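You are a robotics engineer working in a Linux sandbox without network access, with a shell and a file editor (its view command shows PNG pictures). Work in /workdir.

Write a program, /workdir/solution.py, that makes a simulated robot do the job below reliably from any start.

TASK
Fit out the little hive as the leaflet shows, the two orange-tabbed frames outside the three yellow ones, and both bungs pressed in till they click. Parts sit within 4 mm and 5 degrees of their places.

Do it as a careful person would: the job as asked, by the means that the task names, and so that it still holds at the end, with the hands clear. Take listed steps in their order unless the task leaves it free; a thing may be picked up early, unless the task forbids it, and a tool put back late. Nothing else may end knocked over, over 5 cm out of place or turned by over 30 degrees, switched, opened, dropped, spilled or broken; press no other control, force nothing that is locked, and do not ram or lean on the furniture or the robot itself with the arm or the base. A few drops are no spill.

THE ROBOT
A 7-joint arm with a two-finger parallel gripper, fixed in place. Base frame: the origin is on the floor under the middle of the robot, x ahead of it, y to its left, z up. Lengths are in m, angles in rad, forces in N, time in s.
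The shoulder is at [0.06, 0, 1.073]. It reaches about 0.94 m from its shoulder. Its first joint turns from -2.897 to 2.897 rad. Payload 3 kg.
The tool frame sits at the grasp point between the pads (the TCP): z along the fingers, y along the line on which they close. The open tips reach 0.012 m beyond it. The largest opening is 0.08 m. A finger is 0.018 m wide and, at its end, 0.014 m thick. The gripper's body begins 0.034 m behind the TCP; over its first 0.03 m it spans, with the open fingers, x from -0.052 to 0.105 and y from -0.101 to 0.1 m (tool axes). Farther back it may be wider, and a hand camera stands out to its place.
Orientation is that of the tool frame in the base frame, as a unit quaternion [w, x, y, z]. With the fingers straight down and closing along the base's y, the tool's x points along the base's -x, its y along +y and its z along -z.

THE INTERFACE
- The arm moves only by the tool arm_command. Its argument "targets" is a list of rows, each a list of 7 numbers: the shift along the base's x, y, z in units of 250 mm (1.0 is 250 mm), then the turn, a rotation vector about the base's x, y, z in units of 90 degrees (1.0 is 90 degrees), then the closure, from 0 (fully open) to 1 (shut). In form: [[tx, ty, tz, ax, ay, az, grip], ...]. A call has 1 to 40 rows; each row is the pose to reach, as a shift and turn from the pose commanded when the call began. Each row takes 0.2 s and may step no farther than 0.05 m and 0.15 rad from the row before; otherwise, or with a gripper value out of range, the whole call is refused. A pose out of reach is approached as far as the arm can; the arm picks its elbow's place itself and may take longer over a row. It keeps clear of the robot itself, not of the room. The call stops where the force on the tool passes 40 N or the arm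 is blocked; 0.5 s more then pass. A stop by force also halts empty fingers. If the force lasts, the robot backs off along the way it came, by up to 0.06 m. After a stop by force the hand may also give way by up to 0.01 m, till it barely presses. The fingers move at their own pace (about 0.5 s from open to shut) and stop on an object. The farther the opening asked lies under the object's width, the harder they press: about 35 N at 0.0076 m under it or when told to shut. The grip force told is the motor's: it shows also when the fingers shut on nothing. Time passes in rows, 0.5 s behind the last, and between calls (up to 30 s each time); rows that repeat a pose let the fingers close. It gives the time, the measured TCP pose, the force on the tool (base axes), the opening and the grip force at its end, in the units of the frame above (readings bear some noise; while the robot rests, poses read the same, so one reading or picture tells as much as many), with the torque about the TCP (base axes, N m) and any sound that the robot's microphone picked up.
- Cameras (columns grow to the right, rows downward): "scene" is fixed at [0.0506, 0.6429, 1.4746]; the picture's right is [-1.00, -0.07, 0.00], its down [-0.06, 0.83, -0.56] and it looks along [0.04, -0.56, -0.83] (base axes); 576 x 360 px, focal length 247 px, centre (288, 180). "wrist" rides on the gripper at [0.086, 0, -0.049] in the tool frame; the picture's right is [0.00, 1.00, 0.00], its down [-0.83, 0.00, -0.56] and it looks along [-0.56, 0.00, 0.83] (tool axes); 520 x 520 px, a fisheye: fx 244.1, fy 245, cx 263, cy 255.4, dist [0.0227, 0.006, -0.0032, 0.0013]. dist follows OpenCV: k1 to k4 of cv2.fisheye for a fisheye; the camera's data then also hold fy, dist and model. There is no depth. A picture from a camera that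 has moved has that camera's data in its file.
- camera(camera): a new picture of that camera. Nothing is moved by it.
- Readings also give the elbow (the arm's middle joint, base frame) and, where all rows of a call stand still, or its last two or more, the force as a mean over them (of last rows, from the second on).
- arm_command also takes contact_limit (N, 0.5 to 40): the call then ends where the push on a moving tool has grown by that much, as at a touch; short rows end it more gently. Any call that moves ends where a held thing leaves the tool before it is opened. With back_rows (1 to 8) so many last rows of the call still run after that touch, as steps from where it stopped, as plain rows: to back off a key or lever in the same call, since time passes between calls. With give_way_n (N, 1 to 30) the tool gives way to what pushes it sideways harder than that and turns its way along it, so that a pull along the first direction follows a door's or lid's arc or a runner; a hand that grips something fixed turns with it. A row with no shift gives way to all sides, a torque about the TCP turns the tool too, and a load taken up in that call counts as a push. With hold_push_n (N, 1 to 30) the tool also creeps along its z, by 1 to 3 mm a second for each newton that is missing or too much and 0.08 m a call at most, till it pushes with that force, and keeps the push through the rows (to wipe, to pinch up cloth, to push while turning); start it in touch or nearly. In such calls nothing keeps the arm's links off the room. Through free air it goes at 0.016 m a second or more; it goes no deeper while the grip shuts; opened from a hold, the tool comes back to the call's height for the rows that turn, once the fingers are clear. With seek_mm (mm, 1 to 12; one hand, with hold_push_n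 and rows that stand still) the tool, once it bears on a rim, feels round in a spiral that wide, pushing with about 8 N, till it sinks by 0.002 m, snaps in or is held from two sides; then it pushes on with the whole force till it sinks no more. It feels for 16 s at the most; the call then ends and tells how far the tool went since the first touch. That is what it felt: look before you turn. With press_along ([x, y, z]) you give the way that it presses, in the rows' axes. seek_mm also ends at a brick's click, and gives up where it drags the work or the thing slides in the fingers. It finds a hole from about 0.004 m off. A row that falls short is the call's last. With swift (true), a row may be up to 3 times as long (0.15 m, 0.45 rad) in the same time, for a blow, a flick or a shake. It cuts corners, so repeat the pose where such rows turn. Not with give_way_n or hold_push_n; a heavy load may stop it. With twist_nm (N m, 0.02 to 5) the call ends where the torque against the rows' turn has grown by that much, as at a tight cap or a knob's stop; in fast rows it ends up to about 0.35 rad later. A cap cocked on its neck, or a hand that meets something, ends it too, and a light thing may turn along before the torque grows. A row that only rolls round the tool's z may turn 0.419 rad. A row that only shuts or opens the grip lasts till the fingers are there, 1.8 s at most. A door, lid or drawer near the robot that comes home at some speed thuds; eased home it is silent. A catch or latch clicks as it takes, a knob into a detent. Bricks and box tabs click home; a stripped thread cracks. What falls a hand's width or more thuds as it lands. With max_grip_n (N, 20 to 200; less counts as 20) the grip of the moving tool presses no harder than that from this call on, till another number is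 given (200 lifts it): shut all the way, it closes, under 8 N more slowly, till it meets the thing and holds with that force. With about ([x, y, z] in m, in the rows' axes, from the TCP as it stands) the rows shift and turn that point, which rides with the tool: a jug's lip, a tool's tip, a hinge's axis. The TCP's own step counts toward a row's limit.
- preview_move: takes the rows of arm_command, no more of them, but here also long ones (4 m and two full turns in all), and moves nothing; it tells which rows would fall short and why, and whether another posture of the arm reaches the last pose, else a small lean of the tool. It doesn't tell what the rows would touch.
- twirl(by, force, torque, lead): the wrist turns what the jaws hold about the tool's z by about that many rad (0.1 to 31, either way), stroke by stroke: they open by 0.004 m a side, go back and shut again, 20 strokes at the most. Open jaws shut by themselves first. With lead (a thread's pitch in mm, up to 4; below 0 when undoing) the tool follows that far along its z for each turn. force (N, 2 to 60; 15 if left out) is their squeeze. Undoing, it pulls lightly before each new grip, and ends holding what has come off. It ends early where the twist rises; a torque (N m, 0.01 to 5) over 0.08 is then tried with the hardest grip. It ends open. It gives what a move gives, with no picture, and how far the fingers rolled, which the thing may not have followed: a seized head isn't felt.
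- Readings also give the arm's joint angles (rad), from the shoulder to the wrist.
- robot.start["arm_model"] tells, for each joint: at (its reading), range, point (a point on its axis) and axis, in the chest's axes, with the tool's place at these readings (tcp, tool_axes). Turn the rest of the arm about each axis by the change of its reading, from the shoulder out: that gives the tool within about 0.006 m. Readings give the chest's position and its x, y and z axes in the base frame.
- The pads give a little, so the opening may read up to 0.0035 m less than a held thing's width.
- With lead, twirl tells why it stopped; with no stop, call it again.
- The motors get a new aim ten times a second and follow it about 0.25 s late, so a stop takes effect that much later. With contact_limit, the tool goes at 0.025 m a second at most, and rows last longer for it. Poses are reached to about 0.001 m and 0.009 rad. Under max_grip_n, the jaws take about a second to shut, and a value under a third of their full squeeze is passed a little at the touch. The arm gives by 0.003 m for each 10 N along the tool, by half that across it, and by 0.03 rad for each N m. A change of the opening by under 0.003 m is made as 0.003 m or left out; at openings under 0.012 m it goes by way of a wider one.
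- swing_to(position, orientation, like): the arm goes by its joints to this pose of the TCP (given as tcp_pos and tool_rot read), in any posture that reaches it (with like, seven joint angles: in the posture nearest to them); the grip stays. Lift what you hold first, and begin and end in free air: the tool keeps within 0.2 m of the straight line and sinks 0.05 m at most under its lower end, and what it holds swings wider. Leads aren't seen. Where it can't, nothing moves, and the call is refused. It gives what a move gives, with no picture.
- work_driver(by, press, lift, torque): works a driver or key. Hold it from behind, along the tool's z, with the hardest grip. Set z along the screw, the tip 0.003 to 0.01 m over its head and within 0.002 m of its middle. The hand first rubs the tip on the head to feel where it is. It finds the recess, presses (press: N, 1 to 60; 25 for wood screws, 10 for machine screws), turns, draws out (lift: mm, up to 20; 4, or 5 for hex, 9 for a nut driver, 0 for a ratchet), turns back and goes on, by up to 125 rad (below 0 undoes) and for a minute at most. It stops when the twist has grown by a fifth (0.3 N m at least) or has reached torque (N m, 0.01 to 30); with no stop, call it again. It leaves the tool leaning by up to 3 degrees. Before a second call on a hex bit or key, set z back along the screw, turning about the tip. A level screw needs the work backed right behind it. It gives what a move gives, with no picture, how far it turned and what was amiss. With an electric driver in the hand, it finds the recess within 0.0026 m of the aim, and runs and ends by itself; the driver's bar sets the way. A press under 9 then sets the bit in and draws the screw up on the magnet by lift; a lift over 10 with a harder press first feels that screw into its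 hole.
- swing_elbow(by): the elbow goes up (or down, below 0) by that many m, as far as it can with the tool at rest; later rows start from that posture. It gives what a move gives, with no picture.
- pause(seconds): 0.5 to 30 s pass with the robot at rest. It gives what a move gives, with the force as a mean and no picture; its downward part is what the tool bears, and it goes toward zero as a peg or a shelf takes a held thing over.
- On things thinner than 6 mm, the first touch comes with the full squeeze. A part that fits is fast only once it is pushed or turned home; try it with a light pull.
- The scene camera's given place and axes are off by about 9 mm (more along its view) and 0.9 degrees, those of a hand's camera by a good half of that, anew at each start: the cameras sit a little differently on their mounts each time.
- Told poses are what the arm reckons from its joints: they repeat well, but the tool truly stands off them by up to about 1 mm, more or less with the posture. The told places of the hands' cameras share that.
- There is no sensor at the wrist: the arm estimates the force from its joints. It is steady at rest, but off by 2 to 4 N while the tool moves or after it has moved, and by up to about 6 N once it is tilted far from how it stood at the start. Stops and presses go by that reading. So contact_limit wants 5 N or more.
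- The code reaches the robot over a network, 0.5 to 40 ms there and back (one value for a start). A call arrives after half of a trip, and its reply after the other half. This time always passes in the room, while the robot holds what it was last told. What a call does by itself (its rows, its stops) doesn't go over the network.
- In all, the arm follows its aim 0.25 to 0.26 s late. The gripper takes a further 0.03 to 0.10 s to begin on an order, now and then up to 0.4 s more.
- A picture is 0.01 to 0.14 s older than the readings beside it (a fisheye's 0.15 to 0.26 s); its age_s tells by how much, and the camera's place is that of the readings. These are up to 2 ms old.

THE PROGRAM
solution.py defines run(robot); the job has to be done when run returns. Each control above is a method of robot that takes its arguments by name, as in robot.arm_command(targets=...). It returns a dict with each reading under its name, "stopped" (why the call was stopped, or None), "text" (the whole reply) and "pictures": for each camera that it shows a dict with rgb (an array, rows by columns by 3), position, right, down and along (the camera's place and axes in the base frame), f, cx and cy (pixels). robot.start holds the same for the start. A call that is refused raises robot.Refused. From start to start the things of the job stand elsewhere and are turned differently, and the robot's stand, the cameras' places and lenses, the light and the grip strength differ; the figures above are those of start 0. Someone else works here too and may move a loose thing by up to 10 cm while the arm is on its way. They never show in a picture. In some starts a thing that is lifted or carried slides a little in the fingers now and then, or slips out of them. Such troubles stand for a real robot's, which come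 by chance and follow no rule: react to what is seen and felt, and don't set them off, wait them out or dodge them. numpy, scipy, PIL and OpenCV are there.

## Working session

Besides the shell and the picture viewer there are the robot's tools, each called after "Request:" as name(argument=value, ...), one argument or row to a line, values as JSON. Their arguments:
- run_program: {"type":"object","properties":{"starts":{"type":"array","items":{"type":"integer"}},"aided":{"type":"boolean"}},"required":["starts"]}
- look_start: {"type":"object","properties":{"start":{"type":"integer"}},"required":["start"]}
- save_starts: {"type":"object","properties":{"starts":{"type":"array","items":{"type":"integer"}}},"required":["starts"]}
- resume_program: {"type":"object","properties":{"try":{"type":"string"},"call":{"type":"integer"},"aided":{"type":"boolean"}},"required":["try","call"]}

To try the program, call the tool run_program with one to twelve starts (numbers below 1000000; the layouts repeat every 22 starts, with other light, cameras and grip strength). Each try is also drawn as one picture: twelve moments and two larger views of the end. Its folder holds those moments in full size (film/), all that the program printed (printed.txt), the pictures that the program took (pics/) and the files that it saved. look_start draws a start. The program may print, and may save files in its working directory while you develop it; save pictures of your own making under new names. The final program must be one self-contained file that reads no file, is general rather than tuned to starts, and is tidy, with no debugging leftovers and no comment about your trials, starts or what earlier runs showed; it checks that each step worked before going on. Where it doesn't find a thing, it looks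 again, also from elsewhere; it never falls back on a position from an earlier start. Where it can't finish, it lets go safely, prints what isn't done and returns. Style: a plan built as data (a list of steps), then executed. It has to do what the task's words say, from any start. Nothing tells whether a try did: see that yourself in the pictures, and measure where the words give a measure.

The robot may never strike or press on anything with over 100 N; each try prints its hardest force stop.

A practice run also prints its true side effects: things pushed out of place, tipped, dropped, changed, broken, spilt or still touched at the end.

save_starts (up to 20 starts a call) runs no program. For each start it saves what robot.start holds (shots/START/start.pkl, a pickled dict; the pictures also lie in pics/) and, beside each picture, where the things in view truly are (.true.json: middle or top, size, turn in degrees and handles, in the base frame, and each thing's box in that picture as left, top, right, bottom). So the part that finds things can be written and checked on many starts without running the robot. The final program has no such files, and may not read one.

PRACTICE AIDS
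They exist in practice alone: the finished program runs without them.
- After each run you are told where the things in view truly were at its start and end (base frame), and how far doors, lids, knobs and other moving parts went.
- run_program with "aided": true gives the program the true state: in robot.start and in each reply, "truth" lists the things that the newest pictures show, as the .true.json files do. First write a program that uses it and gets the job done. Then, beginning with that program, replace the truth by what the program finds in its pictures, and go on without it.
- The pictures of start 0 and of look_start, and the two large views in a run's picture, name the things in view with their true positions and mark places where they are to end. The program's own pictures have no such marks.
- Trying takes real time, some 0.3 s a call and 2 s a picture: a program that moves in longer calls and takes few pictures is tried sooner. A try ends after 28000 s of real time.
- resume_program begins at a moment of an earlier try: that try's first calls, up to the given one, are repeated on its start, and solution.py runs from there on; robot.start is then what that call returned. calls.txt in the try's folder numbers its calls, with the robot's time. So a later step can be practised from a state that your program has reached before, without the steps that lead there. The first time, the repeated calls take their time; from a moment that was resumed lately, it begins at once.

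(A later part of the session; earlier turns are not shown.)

```bash
cd /workdir; cat src/f_bench.py src/i_plan.py
```

```text
# ---------------------------------------------------------------- what is on the bench

KIT = {"hive": 1, "crown board": 1, "roof": 1, "orange frame": 2, "yellow frame": 3, "grid": 1,
       "feeder": 1, "float": 1, "bung": 2, "holder": 1, "gate": 1}
HANGING = ("orange frame", "yellow frame", "grid")
WORK_AREA = np.array([(0.3, -0.42), (0.98, 0.8)])
BENCH_HEIGHT = 0.74
# Where the tool goes to overlook the bench: x, y, height over the bench, yaw and lean away from the camera.
OUTLOOKS = [(0.58, -0.2, 0.3, -20, 20), (0.62, 0.0, 0.3, 0, 15), (0.74, -0.08, 0.3, 150, 10),
            (0.7, 0.26, 0.32, 175, 10), (0.56, 0.42, 0.28, 100, 15), (0.55, 0.5, 0.28, 35, 10),
            (0.56, 0.28, 0.25, 10, -15), (0.6, 0.24, 0.28, -70, 35), (0.52, 0.12, 0.24, -70, 10)]
MORE_OUTLOOKS = [(0.5, -0.3, 0.22, -90, 20), (0.76, -0.24, 0.25, 90, 15), (0.8, 0.1, 0.27, 170, 20),
                 (0.7, 0.44, 0.3, 150, 20), (0.48, 0.6, 0.24, 60, 20), (0.45, 0.3, 0.22, 30, 25)]


class Trouble(Exception):
    """Something did not go as meant; the message says what."""


@dataclass(eq=False)
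class Thing:
    name: str
    pose: np.ndarray
    fitted: bool = False

    @property
    def kind(self):
        return KINDS[self.name]

    @property
    def shape(self):
        return self.kind.shape

    @property
    def middle(self):
        return apply(self.pose, self.shape.middle)


def gap(one, two, enough=15 * MM):
    """The clearance between two placed shapes, as far as it matters; below zero where they overlap."""
    (a, pose_a), (b, pose_b) = one, two
    least = enough
    if np.linalg.norm(apply(pose_a, a.middle) - apply(pose_b, b.middle)) < a.radius + b.radius + enough:
        b_in_a = inv(pose_a) @ pose_b
        corners = apply(b_in_a, b.corners)
        if (corners.min(0) < a.high + enough).all() and (corners.max(0) > a.low - enough).all():
            for shape, points in ((a, apply(b_in_a, b.outline)), (b, apply(inv(b_in_a), a.corners))):
                points = points[((points > shape.low - enough) & (points < shape.high + enough)).all(1)]
                least = min(least, shape.distance(points).min(initial=enough))
    return least


def clearance(parts, others):
    return min([gap(part, other) for part in parts for other in others], default=1.0)


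class Bench:
    """The things on the bench, and the looking that keeps their poses true."""

    def __init__(self, arm):
        self.arm = arm
        self.things = []
        self.mount = np.zeros(6)
        self.table, self.table_rgb = BENCH_HEIGHT, None
        self.ground, self.view = None, None
        self.held, self.in_hand = None, None

    def named(self, name):
        return [thing for thing in self.things if thing.name == name]

    @property
    def hive(self):
        return self.named("hive")[0]

    def others(self, *leave_out):
        return [(thing.shape, thing.pose) for thing in self.things if thing not in leave_out]

    def level(self, *leave_out):
        """The height above which there is free air."""
        return max([apply(pose, shape.corners)[:, 2].max() for shape, pose in self.others(*leave_out)]
                   + [self.table + HIVE.high[2]]) + 20 * MM

    def room(self, parts, *leave_out):
        """The clearance of placed shapes to the things."""
        return clearance(parts, self.others(*leave_out))

    def over_table(self, parts):
        return min(apply(pose, shape.corners)[:, 2].min() for shape, pose in parts) - self.table

    def on_ground(self, shape, pose, overhang=0.0):
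        """Whether the shape stands within the part of the bench that was seen to bear things."""
        return (apply(pose, shape.corners)[:, :2] @ self.ground[:, :2].T + self.ground[:, 2]).max() < overhang

    def whole(self, thing):
        """The thing and all that goes along with it."""
        return [thing] + [part for part in self.things if part.fitted and thing is self.hive]

    def moved(self, thing, pose):
        change = pose @ inv(thing.pose)
        for part in self.whole(thing):
            part.pose = change @ part.pose

    def outline(self):
        """The corners of the hand and of what it holds, in the tool's frame."""
        parts = hand_parts(np.eye(4), 0.08) + ([(self.held.shape, self.in_hand)] if self.held else [])
        return np.vstack([apply(pose, shape.corners) for shape, pose in parts])

    def above(self, tool):
        """The pose straight above this one from which the hand and its load can travel."""
        return raised(tool, max(0, self.level() - apply(tool, self.outline())[:, 2].min()))

    def go_to(self, tool):
        """Travel above all things."""
        if not self.arm.travel(tool, self.level(), self.outline(), 0.03 if self.held else 0.045):
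            raise Trouble(self.arm.reply["stopped"])

    def look(self):
        picture = self.arm.robot.camera(camera="wrist")["pictures"]["wrist"]
        self.view = View(picture, self.arm.tool, self.arm.opening, self.mount)
        if self.held:
            self.view.load = [(self.held.shape, self.find_in_hand(self.view))]
        return self.view

    def find_in_hand(self, view):
        """The pose of the held thing, which may have slid or swung in the fingers."""
        guess = view.tool @ self.in_hand
        usual = np.array([1.5 * DEG, 4 * DEG, 2 * DEG, 2.5 * MM, 0.8 * MM, 2.5 * MM])
        fits = [fit(self.held.shape, guess, [view], view.tool, usual * wider) for wider in (1, (1, 4, 1, 3, 1, 3))]
        pose, share = fits[int(fits[1][1] > fits[0][1] + 0.05)]
        log("   in hand", [round(float(q), 2) for _, q in fits], off(view.tool, pose @ inv(self.in_hand))) #DEV
        if share > 0.3:
            self.in_hand = inv(view.tool) @ pose
        return view.tool @ self.in_hand

    def screens(self, thing):
        return self.others(thing, self.held)

    def look_at(self, thing, carried=None, upright=False, unlike=()):
        """Go to where the camera tells the thing's pose best, and look.

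        carried: with a load, the pose beside which to go.  upright: its height is wanted too.
        unlike: views from whose places to keep away.
        """
        if self.held:
            self.view.load = [(self.held.shape, self.view.tool @ self.in_hand)]
            places = [shift(r * np.cos(a), r * np.sin(a), h) @ carried
                      for r in (0.08, 0.16, 0.24) for a in np.arange(8) * np.pi / 4 for h in (0, 0.05)]
        else:
            places = [self.above(shift(*thing.middle) @ turn(z=yaw) @ shift(x=back) @ DOWN)
                      for yaw in np.arange(12) * np.pi / 6 for back in (0.03, -0.04, -0.1)]

        def doubt(tool):
            seen = Edges(thing.shape, thing.pose, self.view.imagined(tool), self.screens(thing), 1)
            slopes = seen.jacobian(shift(*thing.middle))[:, 2:5 + upright] / (thing.shape.radius, 1, 1, 1)[:3 + upright]
            way = np.linalg.norm(tool[:3, 3] - self.arm.tool[:3, 3]) + 0.1 * abs(self.arm.spin_to(tool))
            return np.sqrt(np.trace(np.linalg.inv(slopes.T @ slopes + np.eye(3 + upright)))) * (1 + way)

        places = [place for place, reached in zip(places, self.arm.reach.solve(places)[1]) if reached
                  and all(np.linalg.norm(view.imagined(place).eye - view.eye) > 60 * MM for view in unlike)]
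        if places:
            self.go_to(min(places, key=doubt))
        return self.look()

    def confirm(self, thing, views, astray=4 * MM):
        """Whether the thing is seen close to where it is thought to be; its pose is then corrected."""
        others = self.screens(thing)
        askew = 0 if thing.kind.round and abs(thing.pose[2, 2]) > 0.99 else min(6 * DEG, astray / thing.shape.radius)
        pose, edges = fit_standing(thing.shape, thing.pose, views, others, astray, askew)
        colour = self.colour(thing.kind, pose, views, others)
        log("   confirm", thing.name, edges, colour, off(thing.pose, pose)) #DEV
        if edges > 0.35 and edges * colour > 0.15:
            self.moved(thing, pose)
            return True
        return False

    def overlook(self, outlooks):
        views = []
        for x, y, height, yaw, lean in outlooks:
            self.go_to(self.above(shift(x, y, self.table + height) @ turn(z=yaw * DEG) @ turn(y=lean * DEG) @ DOWN))
            views.append(self.look())
        return views

    def survey(self):
        """Calibrate the camera and find everything."""
        views = self.overlook(OUTLOOKS)
        self.take_stock(views)
        if self.missing():
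            self.find_missing(views + self.overlook(MORE_OUTLOOKS))
        if not self.named("hive"):
            raise Trouble("the hive is not to be seen")
        self.place_rack()
        feet = np.vstack([apply(pose, shape.corners)[:, :2] for shape, pose in self.others()])
        self.ground = ConvexHull(feet).equations

    def place_rack(self):
        """The rack is told by what hangs in it."""
        hanging = np.array([thing.pose for thing in self.things if thing.name in HANGING])
        if len(hanging):
            yaw = np.angle(np.exp(2j * np.arctan2(hanging[:, 1, 1], hanging[:, 0, 1])).sum()) / 2
            places = apply(turn(z=-yaw), hanging[:, :3, 3])
            middle = np.median(places[:, 0]), (places[:, 1].min() + places[:, 1].max()) / 2, self.table
            self.things.append(Thing("rack", turn(z=yaw) @ shift(*middle)))

    def take_stock(self, views):
        self.mount = mount_from_features(views)
        for view in views:
            view.set_mount(self.mount)
        spots = np.array([(x, y, self.table) for x in np.arange(0.5, 0.85, 0.01) for y in np.arange(-0.15, 0.45, 0.01)])
        self.table_rgb = np.median(np.vstack([v.sample(v.pixels(spots[v.shows(spots)])[None])[0] for v in views]), 0)
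        self.find_missing(views, ["hive"])
        if self.things:
            hive = self.hive
            hive.pose = fit(HIVE, hive.pose, views, hive.pose, (0, 0, DEG, 2 * MM, 2 * MM, 6 * MM))[0]
            self.table = hive.pose[2, 3]
            self.find_missing(views, ["crown board", "roof"])
            self.mount, poses = mount_from_edges(views, self.mount, self.others())
            for thing, pose in zip(self.things, poses):
                thing.pose = pose
            self.table = hive.pose[2, 3]
        self.find_missing(views)

    def missing(self):
        return [name for name, count in KIT.items() if len(self.named(name)) < count]

    def find_missing(self, views, names=None, area=WORK_AREA, fallen=False):
        for name in names or self.missing():
            kind, wanted = KINDS[name], KIT[name] - len(self.named(name))
            screens = [(HIVE_BLOCK, hive.pose) for hive in self.named("hive")]
            rests = kind.rests + (kind.fallen if fallen else [])
            guesses = likely_poses(kind, rests, views, self.table, self.table_rgb, area, screens, 3 + 2 * wanted)
            found = sorted((self.judge(name, pose, views) for pose in guesses), key=lambda pair: -pair[0])
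            log(name, np.array([q for q, _ in found])) #DEV
            for quality, pose in found:
                if quality > 0.2 and len(self.named(name)) < KIT[name] and self.room([(kind.shape, pose)]) > -3 * MM \
                        and not any(kind.same(pose, twin.pose, 15 * MM, np.pi) for twin in self.named(name)):
                    self.things.append(Thing(name, self.facing(pose, views) if name == "hive" else pose))

    def judge(self, name, pose, views, *leave_out):
        """Fit a resting thing of that name near the pose.  Returns how well it is seen there, and the pose."""
        kind, others = KINDS[name], self.others(*leave_out)
        others = [other for other in others if gap(other, (kind.shape, pose)) > -6 * MM]
        middle = apply(pose, kind.shape.middle)
        views = sorted(views, key=lambda v: -len(visible_edges(kind.shape, pose, v, others)) / np.linalg.norm(v.eye - middle))[:4]
        askew = 0 if kind.round and abs(pose[2, 2]) > 0.99 else 6 * DEG
        pose, edges = fit_standing(kind.shape, pose, views, others, 6 * MM, askew)
        return edges * self.colour(kind, pose, views, others), pose

    def colour(self, kind, pose, views, others):
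        return min(colour_share(kind.shape, pose, views, self.table_rgb, others, [c]) for c in kind.colours)

    def facing(self, pose, views):
        """Of the hive's two ways round, the one whose landing board and label are there."""
        def evidence(way):
            front = colour_share(HIVE_FRONT, way, views, self.table_rgb, [(HIVE_BLOCK, way)])
            way, edges = fit_standing(HIVE, way, views, (), 2 * MM, DEG)
            return edges + 0.3 * front, way
        return max(map(evidence, (pose, pose @ turn(z=np.pi))), key=lambda pair: pair[0])[1]

    def find_again(self, thing):
        """Look for a thing that is not where it was: close by first, then all over the bench."""
        spot, name = thing.middle, thing.name
        whole, before = self.whole(thing), thing.pose
        self.things = [other for other in self.things if other not in whole]
        places = [self.above(shift(*spot) @ turn(z=yaw) @ shift(x=0.02, z=0.2) @ DOWN) for yaw in np.arange(6) * np.pi / 3]
        joints, reached = self.arm.reach.solve(places)
        views, count = [], len(self.things)
        for k in sorted(np.flatnonzero(reached), key=lambda k: joints[k, 6])[::2] if not self.held else ():
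            self.go_to(places[k])
            views.append(self.look())
        if views:
            self.find_missing(views, [name], np.array([spot[:2] - 0.2, spot[:2] + 0.2]), fallen=True)
        for outlooks in (OUTLOOKS, MORE_OUTLOOKS):
            if len(self.things) == count:
                views += self.overlook(outlooks)
                self.find_missing(views, [name], fallen=True)
        found = self.things[count:]
        self.things[count:] = whole
        if not found:
            raise Trouble(f"the {name} is not to be seen")
        self.moved(thing, found[0].pose)
        log("   found again", name, off(before, thing.pose)) #DEV


# ---------------------------------------------------------------- the job

@dataclass(eq=False)
class Step:
    """One part and its seat in the frame of the thing that takes it.

    entry: how high above its seat the part is free.  blind: the part hides its seat from the camera.
    lean: how far the hand may lean.  aside: how far the part keeps off the wall down to its entry.
    slant: how it leans on its way in.  fall: how far it may slide home by itself.  press: it has to click.
    """
    words: str
    part: str
    base: str
    seat: np.ndarray
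    entry: float
    blind: bool = False
    lean: float = 21 * DEG
    aside: float = 0.0
    slant: float = 0.0
    fall: float = 0.0
    press: bool = False


PLAN = [
    Step("orange frame in slot 1", "orange frame", "hive", at(-93, 0, 26), 82 * MM),
    Step("orange frame in slot 5", "orange frame", "hive", at(23, 0, 26), 82 * MM),
    Step("yellow frame in slot 2", "yellow frame", "hive", at(-64, 0, 26), 82 * MM),
    Step("yellow frame in slot 3", "yellow frame", "hive", at(-35, 0, 26), 82 * MM),
    Step("yellow frame in slot 4", "yellow frame", "hive", at(-6, 0, 26), 82 * MM),
    Step("grid beside the frames", "grid", "hive", at(47.5, 0, 20), 88 * MM),
    Step("feeder behind the grid", "feeder", "hive", at(83, 0, 68), 40 * MM),
    Step("float in the feeder", "float", "feeder", at(0, 0, 4), 38 * MM),
    Step("gate in front of the entrance", "gate", "hive", at(0, -70.3, 14), 39 * MM,
         lean=56 * DEG, aside=4 * MM, slant=2.5 * DEG, fall=20 * MM),
    Step("crown board on the hive", "crown board", "hive", at(0, 0, 122), 12 * MM, blind=True),
    Step("first bung pressed in", "bung", "crown board", at(-70, 0, 1), 10 * MM, press=True),
    Step("second bung pressed in", "bung", "crown board", at(70, 0, 1), 10 * MM, press=True),
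    Step("roof on top", "roof", "hive", at(0, 0, 109), 46 * MM, blind=True),
]


def run(robot):
    job = Job(robot)
    todo = list(PLAN)
    try:
        job.bench.survey()
        while todo:
            import pickle; pickle.dump(dict(things=[(t.name, t.pose, t.fitted) for t in job.bench.things], mount=job.bench.mount, table=job.bench.table, rgb=job.bench.table_rgb, ground=job.bench.ground, time=job.arm.reply["time_s"], asked=job.arm.asked, reach=job.arm.reach.__dict__), open(f"state{len(PLAN) - len(todo)}.pkl", "wb")) #DEV
            job.do(todo)
            todo.pop(0)
    except (Trouble, robot.Refused) as trouble:
        print(f"Stopped: {trouble}.  Not done: {'; '.join(step.words for step in todo)}.")
    job.stand_clear()
    if not todo:
        print("The hive is fitted out.")
```

```bash
cd /workdir; cat src/g_planner.py src/h_job.py
```

```text
# ---------------------------------------------------------------- choosing grips and spots

STEEPEST = 62 * DEG
WRIST_RADIUS = 85 * MM
RISES = np.array([0, 7, 16, 30, 50, 80, 120]) * MM
MARGINS = np.array([8, 5, 3, 1.8, 1]) * MM


@dataclass
class Way:
    """How a thing gets to a goal: the grip, the opening to take it with, and its pose when it is let go.

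    drag: it stays on the table.  final: the goal is its seat.
    """
    grip: Grip
    opening: float
    goal: np.ndarray
    cost: float
    drag: bool = False
    final: bool = False


def lean_of(tool):
    return np.arccos(np.clip(-tool[2, 2], -1, 1))


def between(a, b, share):
    return shift(*(a[:3, 3] + share * (b - a)[:3, 3])) @ turn(*(share * rotvec(b @ inv(a)))) @ shift(*-a[:3, 3]) @ a


class Planner:
    """Works out, on the models alone, what the hand can do."""

    def __init__(self, bench):
        self.bench, self.reach = bench, bench.arm.reach

    def possible(self, pose, grips):
        """The grips on a thing in that pose that come from above and keep the hand off the table."""
        return [grip for grip in grips if lean_of(pose @ grip.pose) < STEEPEST
                and self.bench.over_table(hand_parts(pose @ grip.pose, grip.width + 6 * MM)) > 0.8 * MM]

    def reachable(self, thing, pairs):
        """For each (pose, grip), whether the arm gets there, and straight up from there till all is clear."""
        level = self.bench.level(thing)
        tools = [raised(pose @ grip.pose, rise) for pose, grip in pairs
                 for rise in (0, max(level - apply(pose, thing.shape.corners)[:, 2].min(), 50 * MM))]
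        if not tools:
            return []
        joints, reached = self.reach.solve(tools)
        wrists = self.reach.wrists(joints)
        for shape, pose in self.bench.others(thing):
            reached &= shape.distance(apply(inv(pose), wrists)) > WRIST_RADIUS
        return (reached & (wrists[:, 2] > self.bench.table + WRIST_RADIUS)).reshape(-1, 2).all(1)

    def opening(self, thing, pose, grip, margins=MARGINS):
        """The widest opening with which the hand gets straight down to the grip, or None."""
        path = [raised(pose @ grip.pose, rise) for rise in RISES]
        own = [(thing.shape, pose)]
        if any(self.bench.room([(PALM, tool)], thing) < 2 * MM or clearance([(PALM, tool)], own) < MM for tool in path):
            return None
        for margin in margins:
            opening = min(grip.width + 2 * margin, 0.08)
            fingers = [finger for tool in path for finger in hand_parts(tool, opening)[1:]]
            if self.bench.room(fingers, thing) > margin / 3 - 0.9 * MM and clearance(fingers, own) > -0.1 * MM:
                return opening
        return None

    def best(self, thing, start, goals, grips, spare=0.25):
        """The best way from the start to one of the goals, each given as (pose, cost); None if there is none."""
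        grips = self.possible(start, grips)
        grips = list(itertools.compress(grips, self.reachable(thing, [(start, grip) for grip in grips])))
        options = sorted(((grip.cost + cost + lean_of(start @ grip.pose) ** 2 + 3 * lean_of(goal @ grip.pose) ** 2, goal, grip)
                          for goal, cost in goals for grip in self.possible(goal, grips)), key=lambda option: option[0])
        best, openings = None, {}
        for first in range(0, len(options), 60):
            batch = options[first:first + 60]
            for cost, goal, grip in itertools.compress(batch, self.reachable(thing, [option[1:] for option in batch])):
                if best and best.cost < cost + spare:
                    return best
                if grip not in openings:
                    openings[grip] = self.opening(thing, start, grip)
                if openings[grip] and self.opening(thing, goal, grip, MARGINS[-1:]):
                    spin = np.ptp(self.reach.solve([start @ grip.pose, goal @ grip.pose])[0][:, 6])
                    cost += 0.03 * spin + 0.04 * (2 * MARGINS[0] + grip.width - openings[grip]) / MM
                    if not best or cost < best.cost:
                        best = Way(grip, openings[grip], goal, cost)
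        return best

    def usable(self, thing, poses, grips, most=None):
        """The grips with which the hand can hold the thing in one of these poses."""
        pairs = [(pose, grip) for pose in poses for grip in self.possible(pose, grips)]
        found = []
        for pose, grip in itertools.compress(pairs, self.reachable(thing, pairs)):
            if grip not in found and self.opening(thing, pose, grip, MARGINS[-1:]):
                found.append(grip)
                if len(found) == most:
                    break
        return found

    def seats(self, step, base):
        """The poses in which the step's part may be let go, each with a cost."""
        return [(raised(base @ step.seat @ turn(x=step.slant) @ twin, fall), fall / 0.02)
                for twin in KINDS[step.part].twins for fall in np.arange(step.fall, -MM, -2.5 * MM)]

    def upright(self, step, grips):
        """The grips with which the step's part can be put in without the hand leaning too far."""
        return [grip for grip in grips if grip.square and lean_of(step.seat @ grip.pose) < step.lean]

    def next_move(self, thing, step):
        """The way to the thing's seat, or else to a spot from which it can be taken anew."""
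        seats = self.seats(step, self.bench.named(step.base)[0].pose)
        square = [grip for grip in thing.kind.grips if grip.square]
        way = self.best(thing, thing.pose, seats, self.upright(step, square))
        if way:
            way.final = True
            return way
        now = self.usable(thing, [thing.pose], thing.kind.grips)
        then = self.usable(thing, [seat for seat, _ in seats], self.upright(step, square))
        for _ in range(2):
            way = self.halfway(thing, now, then) if now and then else None
            if way:
                return way
            rests = [raised(rest, self.bench.table) for rest in thing.kind.rests]
            then = [grip for rest in rests if self.possible(rest, then) for grip in self.possible(rest, square)
                    if grip not in now]
        return None

    def halfway(self, thing, now, then):
        """The way to a free spot where the thing is put with one of the first grips and taken with one of the second."""
        ways = []
        for rest in thing.kind.rests:
            rest = raised(rest, self.bench.table)
            put, take = self.possible(rest, now), self.possible(rest, then)
            for cost, spot in self.spots(thing, rest) if put and take else ():
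                free = [grip for grip in self.likeliest(spot, take) if self.bench.room([(PALM, spot @ grip.pose)], thing) > 8 * MM]
                onward = free and self.best(thing, spot, [(spot, 0)], free)
                way = onward and self.to_spot(thing, spot, self.likeliest(spot, put))
                if way:
                    way.cost += cost + onward.cost
                    ways.append(way)
                    if len(ways) % 8 == 0:
                        break
        return min(ways, key=lambda way: way.cost, default=None)

    def likeliest(self, pose, grips):
        return sorted(grips, key=lambda grip: grip.cost + lean_of(pose @ grip.pose) ** 2)[:16]

    def to_spot(self, thing, spot, grips):
        """The way to a spot on the table.  Big things are dragged there if nothing is in their path."""
        if thing.shape.radius > 0.12:
            path = [between(thing.pose, spot, share) for share in np.linspace(0, 1, 9)]
            whole = self.bench.whole(thing)
            least = min(self.bench.room([(thing.shape, thing.pose)], *whole) - MM, 4 * MM)
            if self.bench.room([(thing.shape, pose) for pose in path], *whole) > least:
                planner = self.supposing({part: raised(part.pose, -1) for part in whole if part is not thing})
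                way = planner.best(thing, thing.pose, [(spot, 0)], grips)
                if way and all(self.bench.room([(PALM, pose @ way.grip.pose)], *whole) > 2 * MM for pose in path):
                    way.drag = True
                    return way
            return None
        return self.best(thing, thing.pose, [(spot, 0)], [grip for grip in grips if grip.square])

    def spots(self, thing, rest, most=2500):
        """Poses in this rest with room around them, each with a cost: the freest and nearest first."""
        bench, big = self.bench, thing.shape.radius > 0.12
        others = bench.others(*bench.whole(thing))
        grid = np.stack(np.meshgrid(*[np.arange(low, high, 0.02) for low, high in WORK_AREA.T], [0.0]), -1).reshape(-1, 3)
        grid = grid[self.reach.radius(grid) > 0.42]
        taken = cKDTree(np.vstack([apply(pose, shape.face)[::3, :2] for shape, pose in others]))
        free, way = taken.query(grid[:, :2])[0], np.linalg.norm((grid - thing.middle)[:, :2], axis=1)
        far = np.maximum(self.reach.radius(grid) - 0.7, 0)
        costs = 5 * way + 3 * far if big else way + 3 * far - 6 * np.minimum(free, 0.15)
        yaws = np.array([0, 15, -15, 30, -30, 50, -50, 70, -70, 90, -90] if big else range(-180, 180, 30)) * DEG
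        order = [(cost + abs(yaw) * (0.6 if big else 0.03), k, yaw)
                 for k, cost in enumerate(costs) if free[k] > 0.045 and (way[k] < 0.25 or not big) for yaw in yaws]
        for cost, k, yaw in sorted(order):
            spot = shift(*grid[k]) @ turn(z=heading(thing.pose) + yaw) @ rest
            if bench.on_ground(thing.shape, spot, 10 * MM) and clearance([(thing.shape, spot)], others) > 10 * MM:
                yield cost, spot
                most -= 1
                if not most:
                    return

    def supposing(self, poses):
        """A planner for the bench with some things at other poses."""
        bench = copy.copy(self.bench)
        bench.things = [Thing(thing.name, poses[thing]) if thing in poses else thing for thing in bench.things]
        return Planner(bench)

    def hinders(self, hive, step, todo):
        """Whether the hive, at that pose, has the step's seat out of reach or is in the way of taking its part."""
        bench = self.bench
        poses = {thing: hive @ inv(bench.hive.pose) @ thing.pose for thing in bench.whole(bench.hive)}
        for earlier in todo[:todo.index(step) + 1]:
            thing = next((thing for thing in bench.named(earlier.part) if thing not in poses), None)
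            base = next((poses[base] for base in bench.named(earlier.base) if base in poses), None)
            if thing is None or base is None:
                return False
            if earlier is not step:
                poses[thing] = base @ earlier.seat
        planner, grips = self.supposing(poses), thing.kind.grips
        sources = [thing.pose] + [raised(rest, bench.table) for rest in thing.kind.rests]
        brought = [grip for pose in sources for grip in self.possible(pose, self.upright(step, grips))]
        if not planner.usable(thing, [seat for seat, _ in self.seats(step, base)], list(dict.fromkeys(brought)), 1):
            return True
        without = self.supposing({key: raised(pose, -1) for key, pose in poses.items()})
        return not planner.usable(thing, [thing.pose], grips, 1) and bool(without.usable(thing, [thing.pose], grips, 1))

    def hive_move(self, urgent, todo):
        """If the hive hinders an urgent step, the least move that cures it: best for all steps still to do."""
        hive = self.bench.hive
        hindered = [step for step in urgent if self.hinders(hive.pose, step, todo)]
        if not hindered:
            return None
        ways = []
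        for _, spot in self.spots(hive, raised(hive.kind.rests[0], self.bench.table)):
            way = self.to_spot(hive, spot, hive.kind.grips)
            if way and not any(self.hinders(spot, step, todo) for step in dict.fromkeys(hindered + urgent)):
                ways.append((sum(self.hinders(spot, step, todo) for step in todo), way))
                if ways[-1][0] == 0 or len(ways) == 12:
                    break
        return min(ways, key=lambda pair: pair[0], default=(0, None))[1]


# ---------------------------------------------------------------- doing a step

ATTEMPTS = 9
# Shifts in the seat's frame (mm) that are tried in turn while a part meets something on its way in.
NUDGES = [(0, 0), (0, 0), (0, 1.2), (0, -1.2), (1.2, 0), (-1.2, 0), (1.5, 1.5), (-1.5, -1.5), (1.5, -1.5), (-1.5, 1.5)]


class Job:
    """Takes, carries and fits the parts, and checks each of these."""

    def __init__(self, robot):
        self.arm = Arm(robot)
        self.bench = Bench(self.arm)
        self.planner = Planner(self.bench)
        self.way = self.origin = None

    def do(self, todo):
        """Carry out the first of the steps still to do."""
        step = todo[0]
        log("==", step.words, self.arm.reply["time_s"]) #DEV
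        for _ in range(ATTEMPTS):
            thing, way = self.choose(todo)
            log("  way", thing.name, way.final, way.drag, lean_of(thing.pose @ way.grip.pose) / DEG, way.opening / MM, way.goal[:3, 3] / MM) #DEV
            try:
                self.take(thing, way)
                if way.final:
                    self.put_in(thing, way, step)
                    self.check(thing, step)
                    return
                if way.drag:
                    self.drag(thing, way.goal)
                else:
                    self.put_down(thing, way.goal)
                self.locate(thing)
            except Trouble as trouble:
                print(f"{step.words}: {trouble}")
                log("  TROUBLE", trouble) #DEV
                self.let_go()
                self.locate(thing)
        raise Trouble(f"no success in {ATTEMPTS} attempts")

    def choose(self, todo):
        """The next thing to move, and how.  The hive can only be moved until it is covered."""
        step, bench = todo[0], self.bench
        if not any(crown.fitted for crown in bench.named("crown board")):
            way = self.planner.hive_move(todo if step.part == "crown board" else [step], todo)
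            if way:
                return bench.hive, way
        loose = [thing for thing in bench.named(step.part) if not thing.fitted]
        ways = [(thing, way) for thing in loose for way in [self.planner.next_move(thing, step)] if way]
        if not ways:
            raise Trouble(f"there is no way to bring the {step.part} to its place" if loose else f"no {step.part} was found")
        return min(ways, key=lambda pair: (not pair[1].final, pair[1].cost))

    def locate(self, thing):
        if not self.bench.confirm(thing, [self.bench.look_at(thing)]):
            self.bench.find_again(thing)

    def take(self, thing, way):
        arm, bench, grip = self.arm, self.bench, way.grip
        arm.asked, planned = way.opening, thing.pose
        over = bench.above(raised(thing.pose @ grip.pose, 50 * MM))
        bench.go_to(over)
        if not bench.confirm(thing, [bench.look()]):
            self.locate(thing)
        if not thing.kind.same(planned, thing.pose, 8 * MM, 8 * DEG):
            raise Trouble(f"the {thing.name} is not where it was")
        thing.pose = thing.kind.nearest(thing.pose, planned)
        if apart(arm.tool, over)[0] > 5 * MM:
            bench.go_to(over)
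        tool = thing.pose @ grip.pose
        arm.settle(raised(tool, arm.tool[2, 3] - tool[2, 3]))
        if arm.lower(tool, 25 * MM) > 3 * MM:
            raise Trouble(f"the hand met something on its way to the {thing.name}")
        arm.set_opening(0.0)
        log("   grip", arm.opening / MM, arm.reply["grip_force"], off(tool, arm.tool)) #DEV
        if not -4.5 * MM < arm.opening - grip.width < 3 * MM:
            arm.set_opening(way.opening)
            raise Trouble(f"the fingers missed the {thing.name}")
        bench.held, bench.in_hand = thing, inv(grip.pose)
        self.way, self.origin = way, thing.pose

    def carry_over(self, goal):
        """Bring the held thing straight above the goal, and look at it there."""
        self.bench.go_to(self.bench.above(raised(goal @ inv(self.bench.in_hand), 20 * MM)))
        self.must_hold()
        return self.bench.look()

    def must_hold(self):
        if self.arm.opening < self.way.grip.width - 5.5 * MM:
            raise Trouble(f"the {self.bench.held.name} slipped out of the fingers")

    def sink(self, goal, gently, beyond):
        """Lower the held thing to the goal, and a little beyond if it isn't borne there.  Returns the height left."""
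        arm, tool = self.arm, goal @ inv(self.bench.in_hand)
        arm.settle(raised(tool, arm.tool[2, 3] - tool[2, 3]))
        left = arm.lower(raised(tool, -beyond), gently + beyond) - beyond
        self.must_hold()
        return left

    def release(self):
        """Open as far as there is room, and rise."""
        arm, bench, thing = self.arm, self.bench, self.bench.held
        grip = Grip(inv(bench.in_hand), self.way.grip.width, 0)
        bench.moved(thing, arm.tool @ bench.in_hand)
        bench.held = None
        arm.set_opening(self.planner.opening(thing, thing.pose, grip, MARGINS[1:]) or grip.width + 2.5 * MM)
        arm.move(raised(arm.tool, 25 * MM), 0.01)
        self.rise()

    def rise(self):
        self.arm.move(self.bench.above(self.arm.tool), rest=2)

    def put_down(self, thing, goal):
        self.carry_over(goal)
        left = self.sink(goal, 15 * MM, 1.0 * MM)
        log("   put down", left / MM) #DEV
        if left > 6 * MM:
            raise Trouble(f"something is in the way of the {thing.name}")
        self.release()
        self.bench.moved(thing, goal)

    def drag(self, thing, goal):
        arm, start = self.arm, self.arm.tool
        tool = goal @ inv(thing.pose) @ start
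        distance, angle = apart(start, tool)
        count = int(max(distance / (4.5 * MM), angle / (1.5 * DEG))) + 1
        path = [between(thing.pose, goal, share) @ inv(thing.pose) @ start for share in np.arange(1, count + 1) / count]
        arm.run(path + [tool] * 2, contact_limit=22.0)
        log("   dragged", off(tool, arm.tool), arm.reply["force"], arm.opening / MM) #DEV
        self.bench.in_hand = inv(start) @ thing.pose
        self.release()

    def put_in(self, thing, way, step):
        bench = self.bench
        base = bench.named(step.base)[0]
        seat = inv(base.pose) @ way.goal
        fall = (seat - step.seat)[2, 3]
        if step.blind:
            self.sight(base, bench.look_at(base, bench.above(way.goal @ inv(bench.in_hand))))
        for nudge in NUDGES:
            view = self.carry_over(base.pose @ seat)
            if not step.blind and not self.sight(base, view):
                continue
            goal = base.pose @ at(*nudge, 0) @ seat
            if bench.room(hand_parts(goal @ inv(bench.in_hand), way.grip.width - 2 * MM), thing) < -2.5 * MM:
                raise Trouble(f"the {thing.name} has shifted too far in the fingers")
            free = step.entry - fall + 4 * MM
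            if step.aside and self.sink(raised(goal, free) @ shift(y=-step.aside), 0, 0) > 3 * MM:
                continue
            left = self.sink(goal, free, 0.0 if fall > MM else 2 * MM)
            log("   left", nudge, left / MM, self.arm.reply["force"]) #DEV
            if step.press and left < 10 * MM:
                self.arm.press(25.0)
                left = (self.arm.tool @ bench.in_hand - goal)[2, 3]
                log("   pressed", left / MM) #DEV
            if left < 3 * MM:
                return self.release()
        raise Trouble(f"the {thing.name} does not go in")

    def sight(self, base, view):
        """Correct the pose of what takes the part.  False if it had to be looked for."""
        if self.bench.confirm(base, [view], 3 * MM):
            return True
        self.bench.find_again(self.bench.hive)
        return False

    def check(self, thing, step):
        """See that the part sits in its place; if the first look doesn't show that, look from the best place."""
        bench, kind, views = self.bench, thing.kind, []
        base = bench.named(step.base)[0]
        spread = np.array([1.5 * DEG, 1.5 * DEG, 1.5 * DEG * (not kind.round), 1.5 * MM, 1.5 * MM, 3 * MM])
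        for from_here in (not step.fall, False):
            thing.pose = kind.nearest(base.pose @ step.seat, thing.pose)
            views.append(bench.look() if from_here else bench.look_at(thing, upright=True, unlike=views))
            if not step.blind:
                bench.confirm(base, views, 2 * MM)
            seat = kind.nearest(base.pose @ step.seat, thing.pose)
            thing.pose, share = fit(kind.shape, seat, views, seat @ shift(*kind.shape.middle), spread, bench.screens(thing))
            log("   check", share, off(seat, thing.pose)) #DEV
            sunk = np.clip((seat - thing.pose)[2, 3], 0, 3 * MM)
            if share > 0.35 and kind.same(raised(thing.pose, sunk), seat, 3.5 * MM, 4.5 * DEG):
                thing.pose, thing.fitted = base.pose @ step.seat if kind.round else seat, True
                return
        raise Trouble(f"the {thing.name} does not sit in its place")

    def let_go(self):
        """Put back what the hand still holds, and rise."""
        arm, bench = self.arm, self.bench
        if bench.held and arm.opening > self.way.grip.width - 5.5 * MM:
            try:
                if not self.way.drag:
                    self.carry_over(self.origin)
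                    self.sink(self.origin, 0.1, 1.0 * MM)
            except Trouble as trouble:
                print(trouble)
            self.release()
        elif bench.held:
            bench.held.pose = arm.tool @ bench.in_hand
            bench.held = None
        self.rise()

    def stand_clear(self):
        self.let_go()
        self.arm.asked = 0.08
        self.arm.move(raised(self.arm.tool, 50 * MM))
```

```bash
cd /workdir; cat dev/lib.py dev/looks.py dev/t_state.py dev/resume.py dev/x_data.py dev/sh.sh dev/build.py dev/t_route.py; ls runs; ls runs/016_start2 | head -40
```

```text
import sys,glob,json,os,time
import numpy as np,cv2
from PIL import Image
os.chdir('/workdir')
src=''.join(open(f).read() for f in sorted(glob.glob('src/*.py')))
import types
S=types.ModuleType('S'); sys.modules['S']=S; open('/tmp/S.py','w').write(src); exec(compile(src,'/tmp/S.py','exec'),S.__dict__)
globals().update({k:v for k,v in S.__dict__.items() if not k.startswith('__')})
def pic(p):
    c=json.load(open(p+'.json')); c['rgb']=np.array(Image.open(p+'.png').convert('RGB')); return c
_c=pic('start0/pics/000_wrist'); 
def _told(c):
    T=shift(*c['position']); T[:3,:3]=Rotation.from_matrix(np.array([c['right'],c['down'],c['along']]).T).as_matrix(); return T
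def tool_of(r):
    q=r['tool_rot']; T=shift(*r['tcp_pos']); T[:3,:3]=Rotation.from_quat([*q[1:],q[0]]).as_matrix(); return T
def run_views(run,mount=np.zeros(6),opening=0.08):
    import pickle
    d=glob.glob(f'runs/{run}')+glob.glob(f'runs/{run}_*'); d=d[0]; s=int(d.split('start')[1])
    fs=sorted(glob.glob(d+'/pics/*wrist.png')); cs=[pic(f[:-4]) for f in fs]
    st=pickle.load(open(f'shots/{s if os.path.exists(f"shots/{s}") else s%22}/start.pkl','rb'))
    M=inv(_told(st['pictures']['wrist']))@tool_of(st)
    return [View(c,_told(c)@M,opening,mount) for c in cs]
def truth(s):
    th={}
    for c in ('scene','wrist'):
        for t in json.load(open(f'shots/{s}/pics/000_{c}.true.json'))['things']: th[(t['name'],tuple(t['centre']))]=t
    return list(th.values())
def true_pose(t,shape):
    R=turn(z=t['yaw']*DEG)
    if t['tilt'] and 'gate' in t['name']: R=R@turn(x=t['tilt']*DEG)
    return shift(*t['centre'])@R@shift(*-shape.middle)
def overlay(view,items,n=640,pad=1.15,gain=1.4,others=(),dots=True,centre=None,radius=None):
    sh,T=items[0]; c=apply(T,sh.middle if centre is None else np.array(centre)*MM); rad=(sh.radius if radius is None else radius*MM)*pad
    d=unit(c-view.eye); u=unit(np.cross(d,[0,0,1.]) if abs(d[2])<0.97 else np.cross(d,view.pose[:3,1])); v=np.cross(d,u)
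    a=(np.arange(n)+.5)/n*2*rad-rad
    P=c+a[None,:,None]*u+a[:,None,None]*v
    m=view.pixels(P).astype(np.float32); im=cv2.remap(view.rgb,m[...,0],m[...,1],cv2.INTER_CUBIC)
    im=np.clip(255*(im/255.)**(1/gain),0,255).astype(np.uint8)
    L=np.linalg.norm(c-view.eye)
    for sh,T in items:
        if not dots: break
        i=visible_edges(sh,T,view,others); p=apply(T,sh.edge[i])-view.eye; p=p*(L/(p@d))[:,None]
        for x,y in zip((p@u+rad)/2/rad*n-.5,(p@v+rad)/2/rad*n-.5):
            if abs(x)<3000 and abs(y)<3000: cv2.circle(im,(int(x*16),int(y*16)),20,(255,0,0),-1,cv2.LINE_AA,4)
    return im
def save(rows,f='dev/m.png'):
    rs=[]
    for r in rows:
        if not len(r): continue
        h=max(i.shape[0] for i in r); rs.append(np.hstack([np.pad(i,((0,h-i.shape[0]),(0,4),(0,0))) for i in r]))
    w=max(r.shape[1] for r in rs)
    Image.fromarray(np.vstack([np.pad(r,((0,4),(0,w-r.shape[1]),(0,0))) for r in rs])).save(f)
def grid(ims,cols): save([ims[i:i+cols] for i in range(0,len(ims),cols)])

def refine_model(shape,T,V,sym=(0,1),others=(),show=True,free=(2,3,4),widths=(3,2,1.5,1,1),minw=6):
    """solve for a shift of each axis-aligned plane (mm)"""
    E=[Edges(shape,T,v,others,6) for v in V]; E=[e for e in E if len(e.index)>3]
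    keys={}
    def key(p,n):
        a=int(np.abs(n).argmax())
        if abs(n[a])<0.999:
            if shape.smooth.any() and abs(n[2])<0.01: return ('r',round(float(np.hypot(p[0] if abs(p[0])<.04 else abs(p[0])-.07,p[1]))*1000),1),1
            return ('s',round(float(p@n)*1000,1),round(abs(n[2]),1)),1
        c=round(p[a]*1000,2); s=int(np.sign(n[a]))
        if a in sym and c<0: return ('xyz'[a],-c,-s),1
        return ('xyz'[a],c,s),1
    rows=[]
    for e in E:
        r=[]
        for k,i in enumerate(e.index):
            p=shape.edge[i];n1,n2=shape.one[i],shape.two[i];g=e.rate[k]@T[:3,:3]
            if shape.smooth[i]: r.append([(keys.setdefault(key(p,unit(n1+n2)+[0.01,0.05,0])[0],len(keys)),g@unit(n1+n2))]);continue
            A=np.linalg.pinv(np.array([n1,n2]))
            r.append([(keys.setdefault(key(p,n)[0],len(keys)),g@A[:,j]) for j,n in enumerate((n1,n2))])
        rows.append(r)
    Js=[]
    for e,r in zip(E,rows):
        J=np.zeros((len(r),len(keys)))
        for k,x in enumerate(r):
            for j,g in x: J[k,j]+=g*0.0015
        Js.append(np.c_[J,(e.jacobian(T)*[.02,.02,.02,.002,.002,.002])[:,list(free)]])
    a=settle(E,Js,np.zeros(Js[0].shape[1]),widths)
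    W=sum((J**2).T@e.match(J@a,1)[1] for e,J in zip(E,Js))
    if show:
        print(' | '.join(f"{k[0]}{k[1]:g}{'+' if k[2]>0 else '-'} -> {k[1]+(k[2] if k[0] in 'xyz' else 1)*a[j]*1.5:.1f} ({W[j]:.0f})" for k,j in sorted(keys.items()) if W[j]>minw))
        print('pose',np.round(a[len(keys):]*np.array([1.146,1.146,1.146,2,2,2])[list(free)],2))
    return a

def state(run,n):
    import pickle
    return pickle.load(open((glob.glob(f'runs/{run}')+glob.glob(f'runs/{run}*'))[0]+f'/state{n}.pkl','rb'))
def named_views(run,opening=0.08):
    d=(glob.glob(f'runs/{run}')+glob.glob(f'runs/{run}*'))[0]
    V=run_views(run,state(run,0)['mount'],opening)
    return dict(zip([int(os.path.basename(f).split('_')[0]) for f in sorted(glob.glob(d+'/pics/*wrist.png'))],V))
import sys;sys.path.insert(0,'/workdir/dev')
from t_state import *
def looks(run):
    V=list(named_views(run).values())[1:]
    T=[float(l.split()[1]) for l in open(f'runs/{run}/calls.txt') if l.split()[3]=='camera']
    L=[json.loads(l) for l in open(f'runs/{run}/looks.jsonl')]
    for v,l,t in zip(V,L,T): v.opening=l['opening'];l['t']=t
    return V,L
def after(L,t): return [i for i,l in enumerate(L) if l['t']>t+.1][0]
import sys;sys.path.insert(0,'/workdir/dev')
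from t_stock import *
def load(run,n):
    st=state(run,n)
    class A: pass
    a=A();a.reach=Reach.__new__(Reach);a.reach.__dict__.update(st['reach'])
    b=Bench(a);b.things=[Thing(*t) for t in st['things']];b.mount,b.table,b.table_rgb,b.ground=st['mount'],st['table'],st['rgb'],st['ground']
    return b
if __name__=='__main__':
  for s in eval(sys.argv[2]):
    b=load(f'{sys.argv[1]}_start{s}/'[:-1],0) if 0 else load(f'{sys.argv[1]}_start{s}',0);report(b,s%22)
"""usage: resume.py RUN STEP -> builds solution.py that goes on from that step; prints try and call"""
import sys,glob,pickle,base64,subprocess
d='/workdir/runs/'+sys.argv[1];n=int(sys.argv[2]);last=int(sys.argv[3]) if len(sys.argv)>3 else 99
st=pickle.load(open(f'{d}/state{n}.pkl','rb'))
calls=[l.split() for l in open(d+'/calls.txt')]
call=max(int(c[0]) for c in calls if float(c[1])<=st['time']+0.06)
import numpy as np
def plain(x):
    if isinstance(x,np.ndarray): return ('A',x.tolist())
    if isinstance(x,dict): return {k:plain(v) for k,v in x.items()}
    if isinstance(x,(list,tuple)): return [plain(v) for v in x]
    return x.item() if isinstance(x,np.generic) else x
open('/tmp/extra.py','w').write(f'''
def _un(x):
    if isinstance(x,tuple): return np.array(x[1])
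    if isinstance(x,dict): return {{k:_un(v) for k,v in x.items()}}
    if isinstance(x,list): return [_un(v) for v in x]
    return x
ST=_un({plain(st)!r})
Reach.__init__=lambda s,start: s.__dict__.update(ST["reach"])
def _survey(b):
    b.things=[Thing(*t) for t in ST["things"]]
    b.mount,b.table,b.table_rgb,b.ground,b.arm.asked=ST["mount"],ST["table"],ST["rgb"],ST["ground"],ST["asked"]
    b.look()
Bench.survey=_survey
_run=run
def run(robot):
    global PLAN
    if "tool_rot" not in robot.start: robot.start.update(robot.pause(seconds=0.5))
    PLAN=PLAN[{n}:{last}]
    _run(robot)
''')
subprocess.run(['python3','/workdir/dev/build.py','/tmp/extra.py'])
print(d.split('/')[-1],call)
import json, pickle
_look = Bench.look
def _look2(b):
    cam = b.arm.robot.camera
    got = {}
    class R:
        def camera(s, camera):
            got.update(cam(camera=camera)); return got
    real, b.arm.robot = b.arm.robot, R()
    try: v = _look(b)
    finally: b.arm.robot = real
    tr = got.get("truth") or []
    tr = tr["things"] if isinstance(tr, dict) and "things" in tr else tr
    print(json.dumps(dict(t=got.get("time_s"), opening=v.opening, held=b.held and b.held.name, truth=tr, things=[(t.name, t.pose.round(5).tolist(), t.fitted) for t in b.things])), file=open("looks.jsonl", "a"))
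    return v
Bench.look = _look2
_arun = Arm.run
def _arun2(a, poses, **o):
    t0, p0 = a.reply["time_s"], a.tool[:3, 3]
    ok = _arun(a, poses, **o)
    if not ok and "left the tool" in a.reply["stopped"]:
        log("  SLIP call began", t0, "ended", a.reply["time_s"], p0 / MM, a.tool[:3, 3] / MM, a.opening / MM, repr(a.reply["text"][-200:]))
    return ok
Arm.run = _arun2
_do = Job.do
def _do2(j, todo):
    try: _do(j, todo)
    except Trouble as t:
        print("GAVE UP", todo[0].words, t); log("GAVE UP", t)
        j.let_go()
        j.bad = getattr(j, "bad", 0) + 1
        if j.bad > 2: raise
Job.do = _do2
ATTEMPTS = 5
short () 
{ 
    sed -E 's/stopped in row ([0-9]+): the force on the tool changed.*as the tool got/touch \1/; s/: the held thing left the tool; the commanded pose is now the measured one/ LEFT/' | grep -v -E '^(tcp_pos|tool_rot|force|wrist_t|gripper_w|grip_f|joint|elbow|chest|time_s)' | cut -c1-${1:-150}
}
import glob,sys
src=''.join(open(f).read() for f in sorted(glob.glob('/workdir/src/*.py')))
if 'final' in sys.argv: src=''.join(l for l in src.splitlines(True) if not l.rstrip().endswith('#DEV'))
for a in sys.argv[1:]:
    if a.endswith('.py'): src+='\n\n'+open(a).read()
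open('/workdir/solution.py','w').write(src.rstrip()+'\n')
compile(src,'solution.py','exec');print(len(src.splitlines()),'lines')
import sys;sys.path.insert(0,'/workdir/dev')
from t_plan import *
from plan_lay import draw
ims=[]
for s in eval(sys.argv[1]):
    b=bench(s);P=Planner(b);o=f'{s:2d} ';t0=time.time()
    for n,st in enumerate(PLAN):
        t1=time.time();todo=PLAN[n:]
        w=P.hive_move(todo if st.part=='crown board' else todo[:1],todo) if n<10 else None
        if w: d,a=apart(b.hive.pose,w.goal);o+=f'HIVE@{n} {d/MM:.0f}mm {a/DEG:.0f}deg ({time.time()-t1:.0f}s) ';b.moved(b.hive,w.goal)
        for k in range(4):
            c=[(P.next_move(t,st),t) for t in b.named(st.part) if not t.fitted][:1]
            w,th=c[0]
            if not w: o+=f'**{st.part} STUCK** ';break
            tag=f'{lean_of(th.pose@w.grip.pose)/DEG:.0f}>{lean_of(w.goal@w.grip.pose)/DEG:.0f}'
            if w.final:
                if k or st.part=='gate' or tag!='0>0': o+=f'{st.part[:2]}{tag}'+(f' fall{(w.goal[2,3]-.754)/MM:.0f} ' if st.part=='gate' else ' ')
                if st.part=='gate' and 'draw' in sys.argv: ims.append(draw(b.others()+hand_parts(th.pose@w.grip.pose,.03),str(s)))
                break
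            o+=f'{st.part[:2].upper()}[{tag} {apart(th.pose,w.goal)[0]/MM:.0f}] ';th.pose=w.goal
        th.pose=b.named(st.base)[0].pose@st.seat;th.fitted=True
    print(o,f'{time.time()-t0:.0f}s',flush=True)
if ims: grid(ims,4)
002_start1
004_start4
005_start4
006_start4
007_start4
008_start4
009_start0
009_start1
009_start10
009_start11
009_start2
009_start3
009_start5
009_start6
009_start7
009_start8
009_start9
010_start4
011_start0
012_start1
012_start11
012_start12
012_start16
012_start20
012_start21
012_start7
012_start8
013_start4
014_start4
015_start0
015_start2
015_start3
015_start4
016_start1
016_start10
016_start11
016_start12
016_start13
016_start2
016_start3
016_start4
016_start5
016_start6
016_start8
016_start9
017_start5
calls.txt
film
film.png
log.txt
looks.jsonl
pics
printed.txt
solution.py
state0.pkl
state1.pkl
state10.pkl
state11.pkl
state12.pkl
state2.pkl
state3.pkl
state4.pkl
state5.pkl
state6.pkl
state7.pkl
state8.pkl
state9.pkl
```

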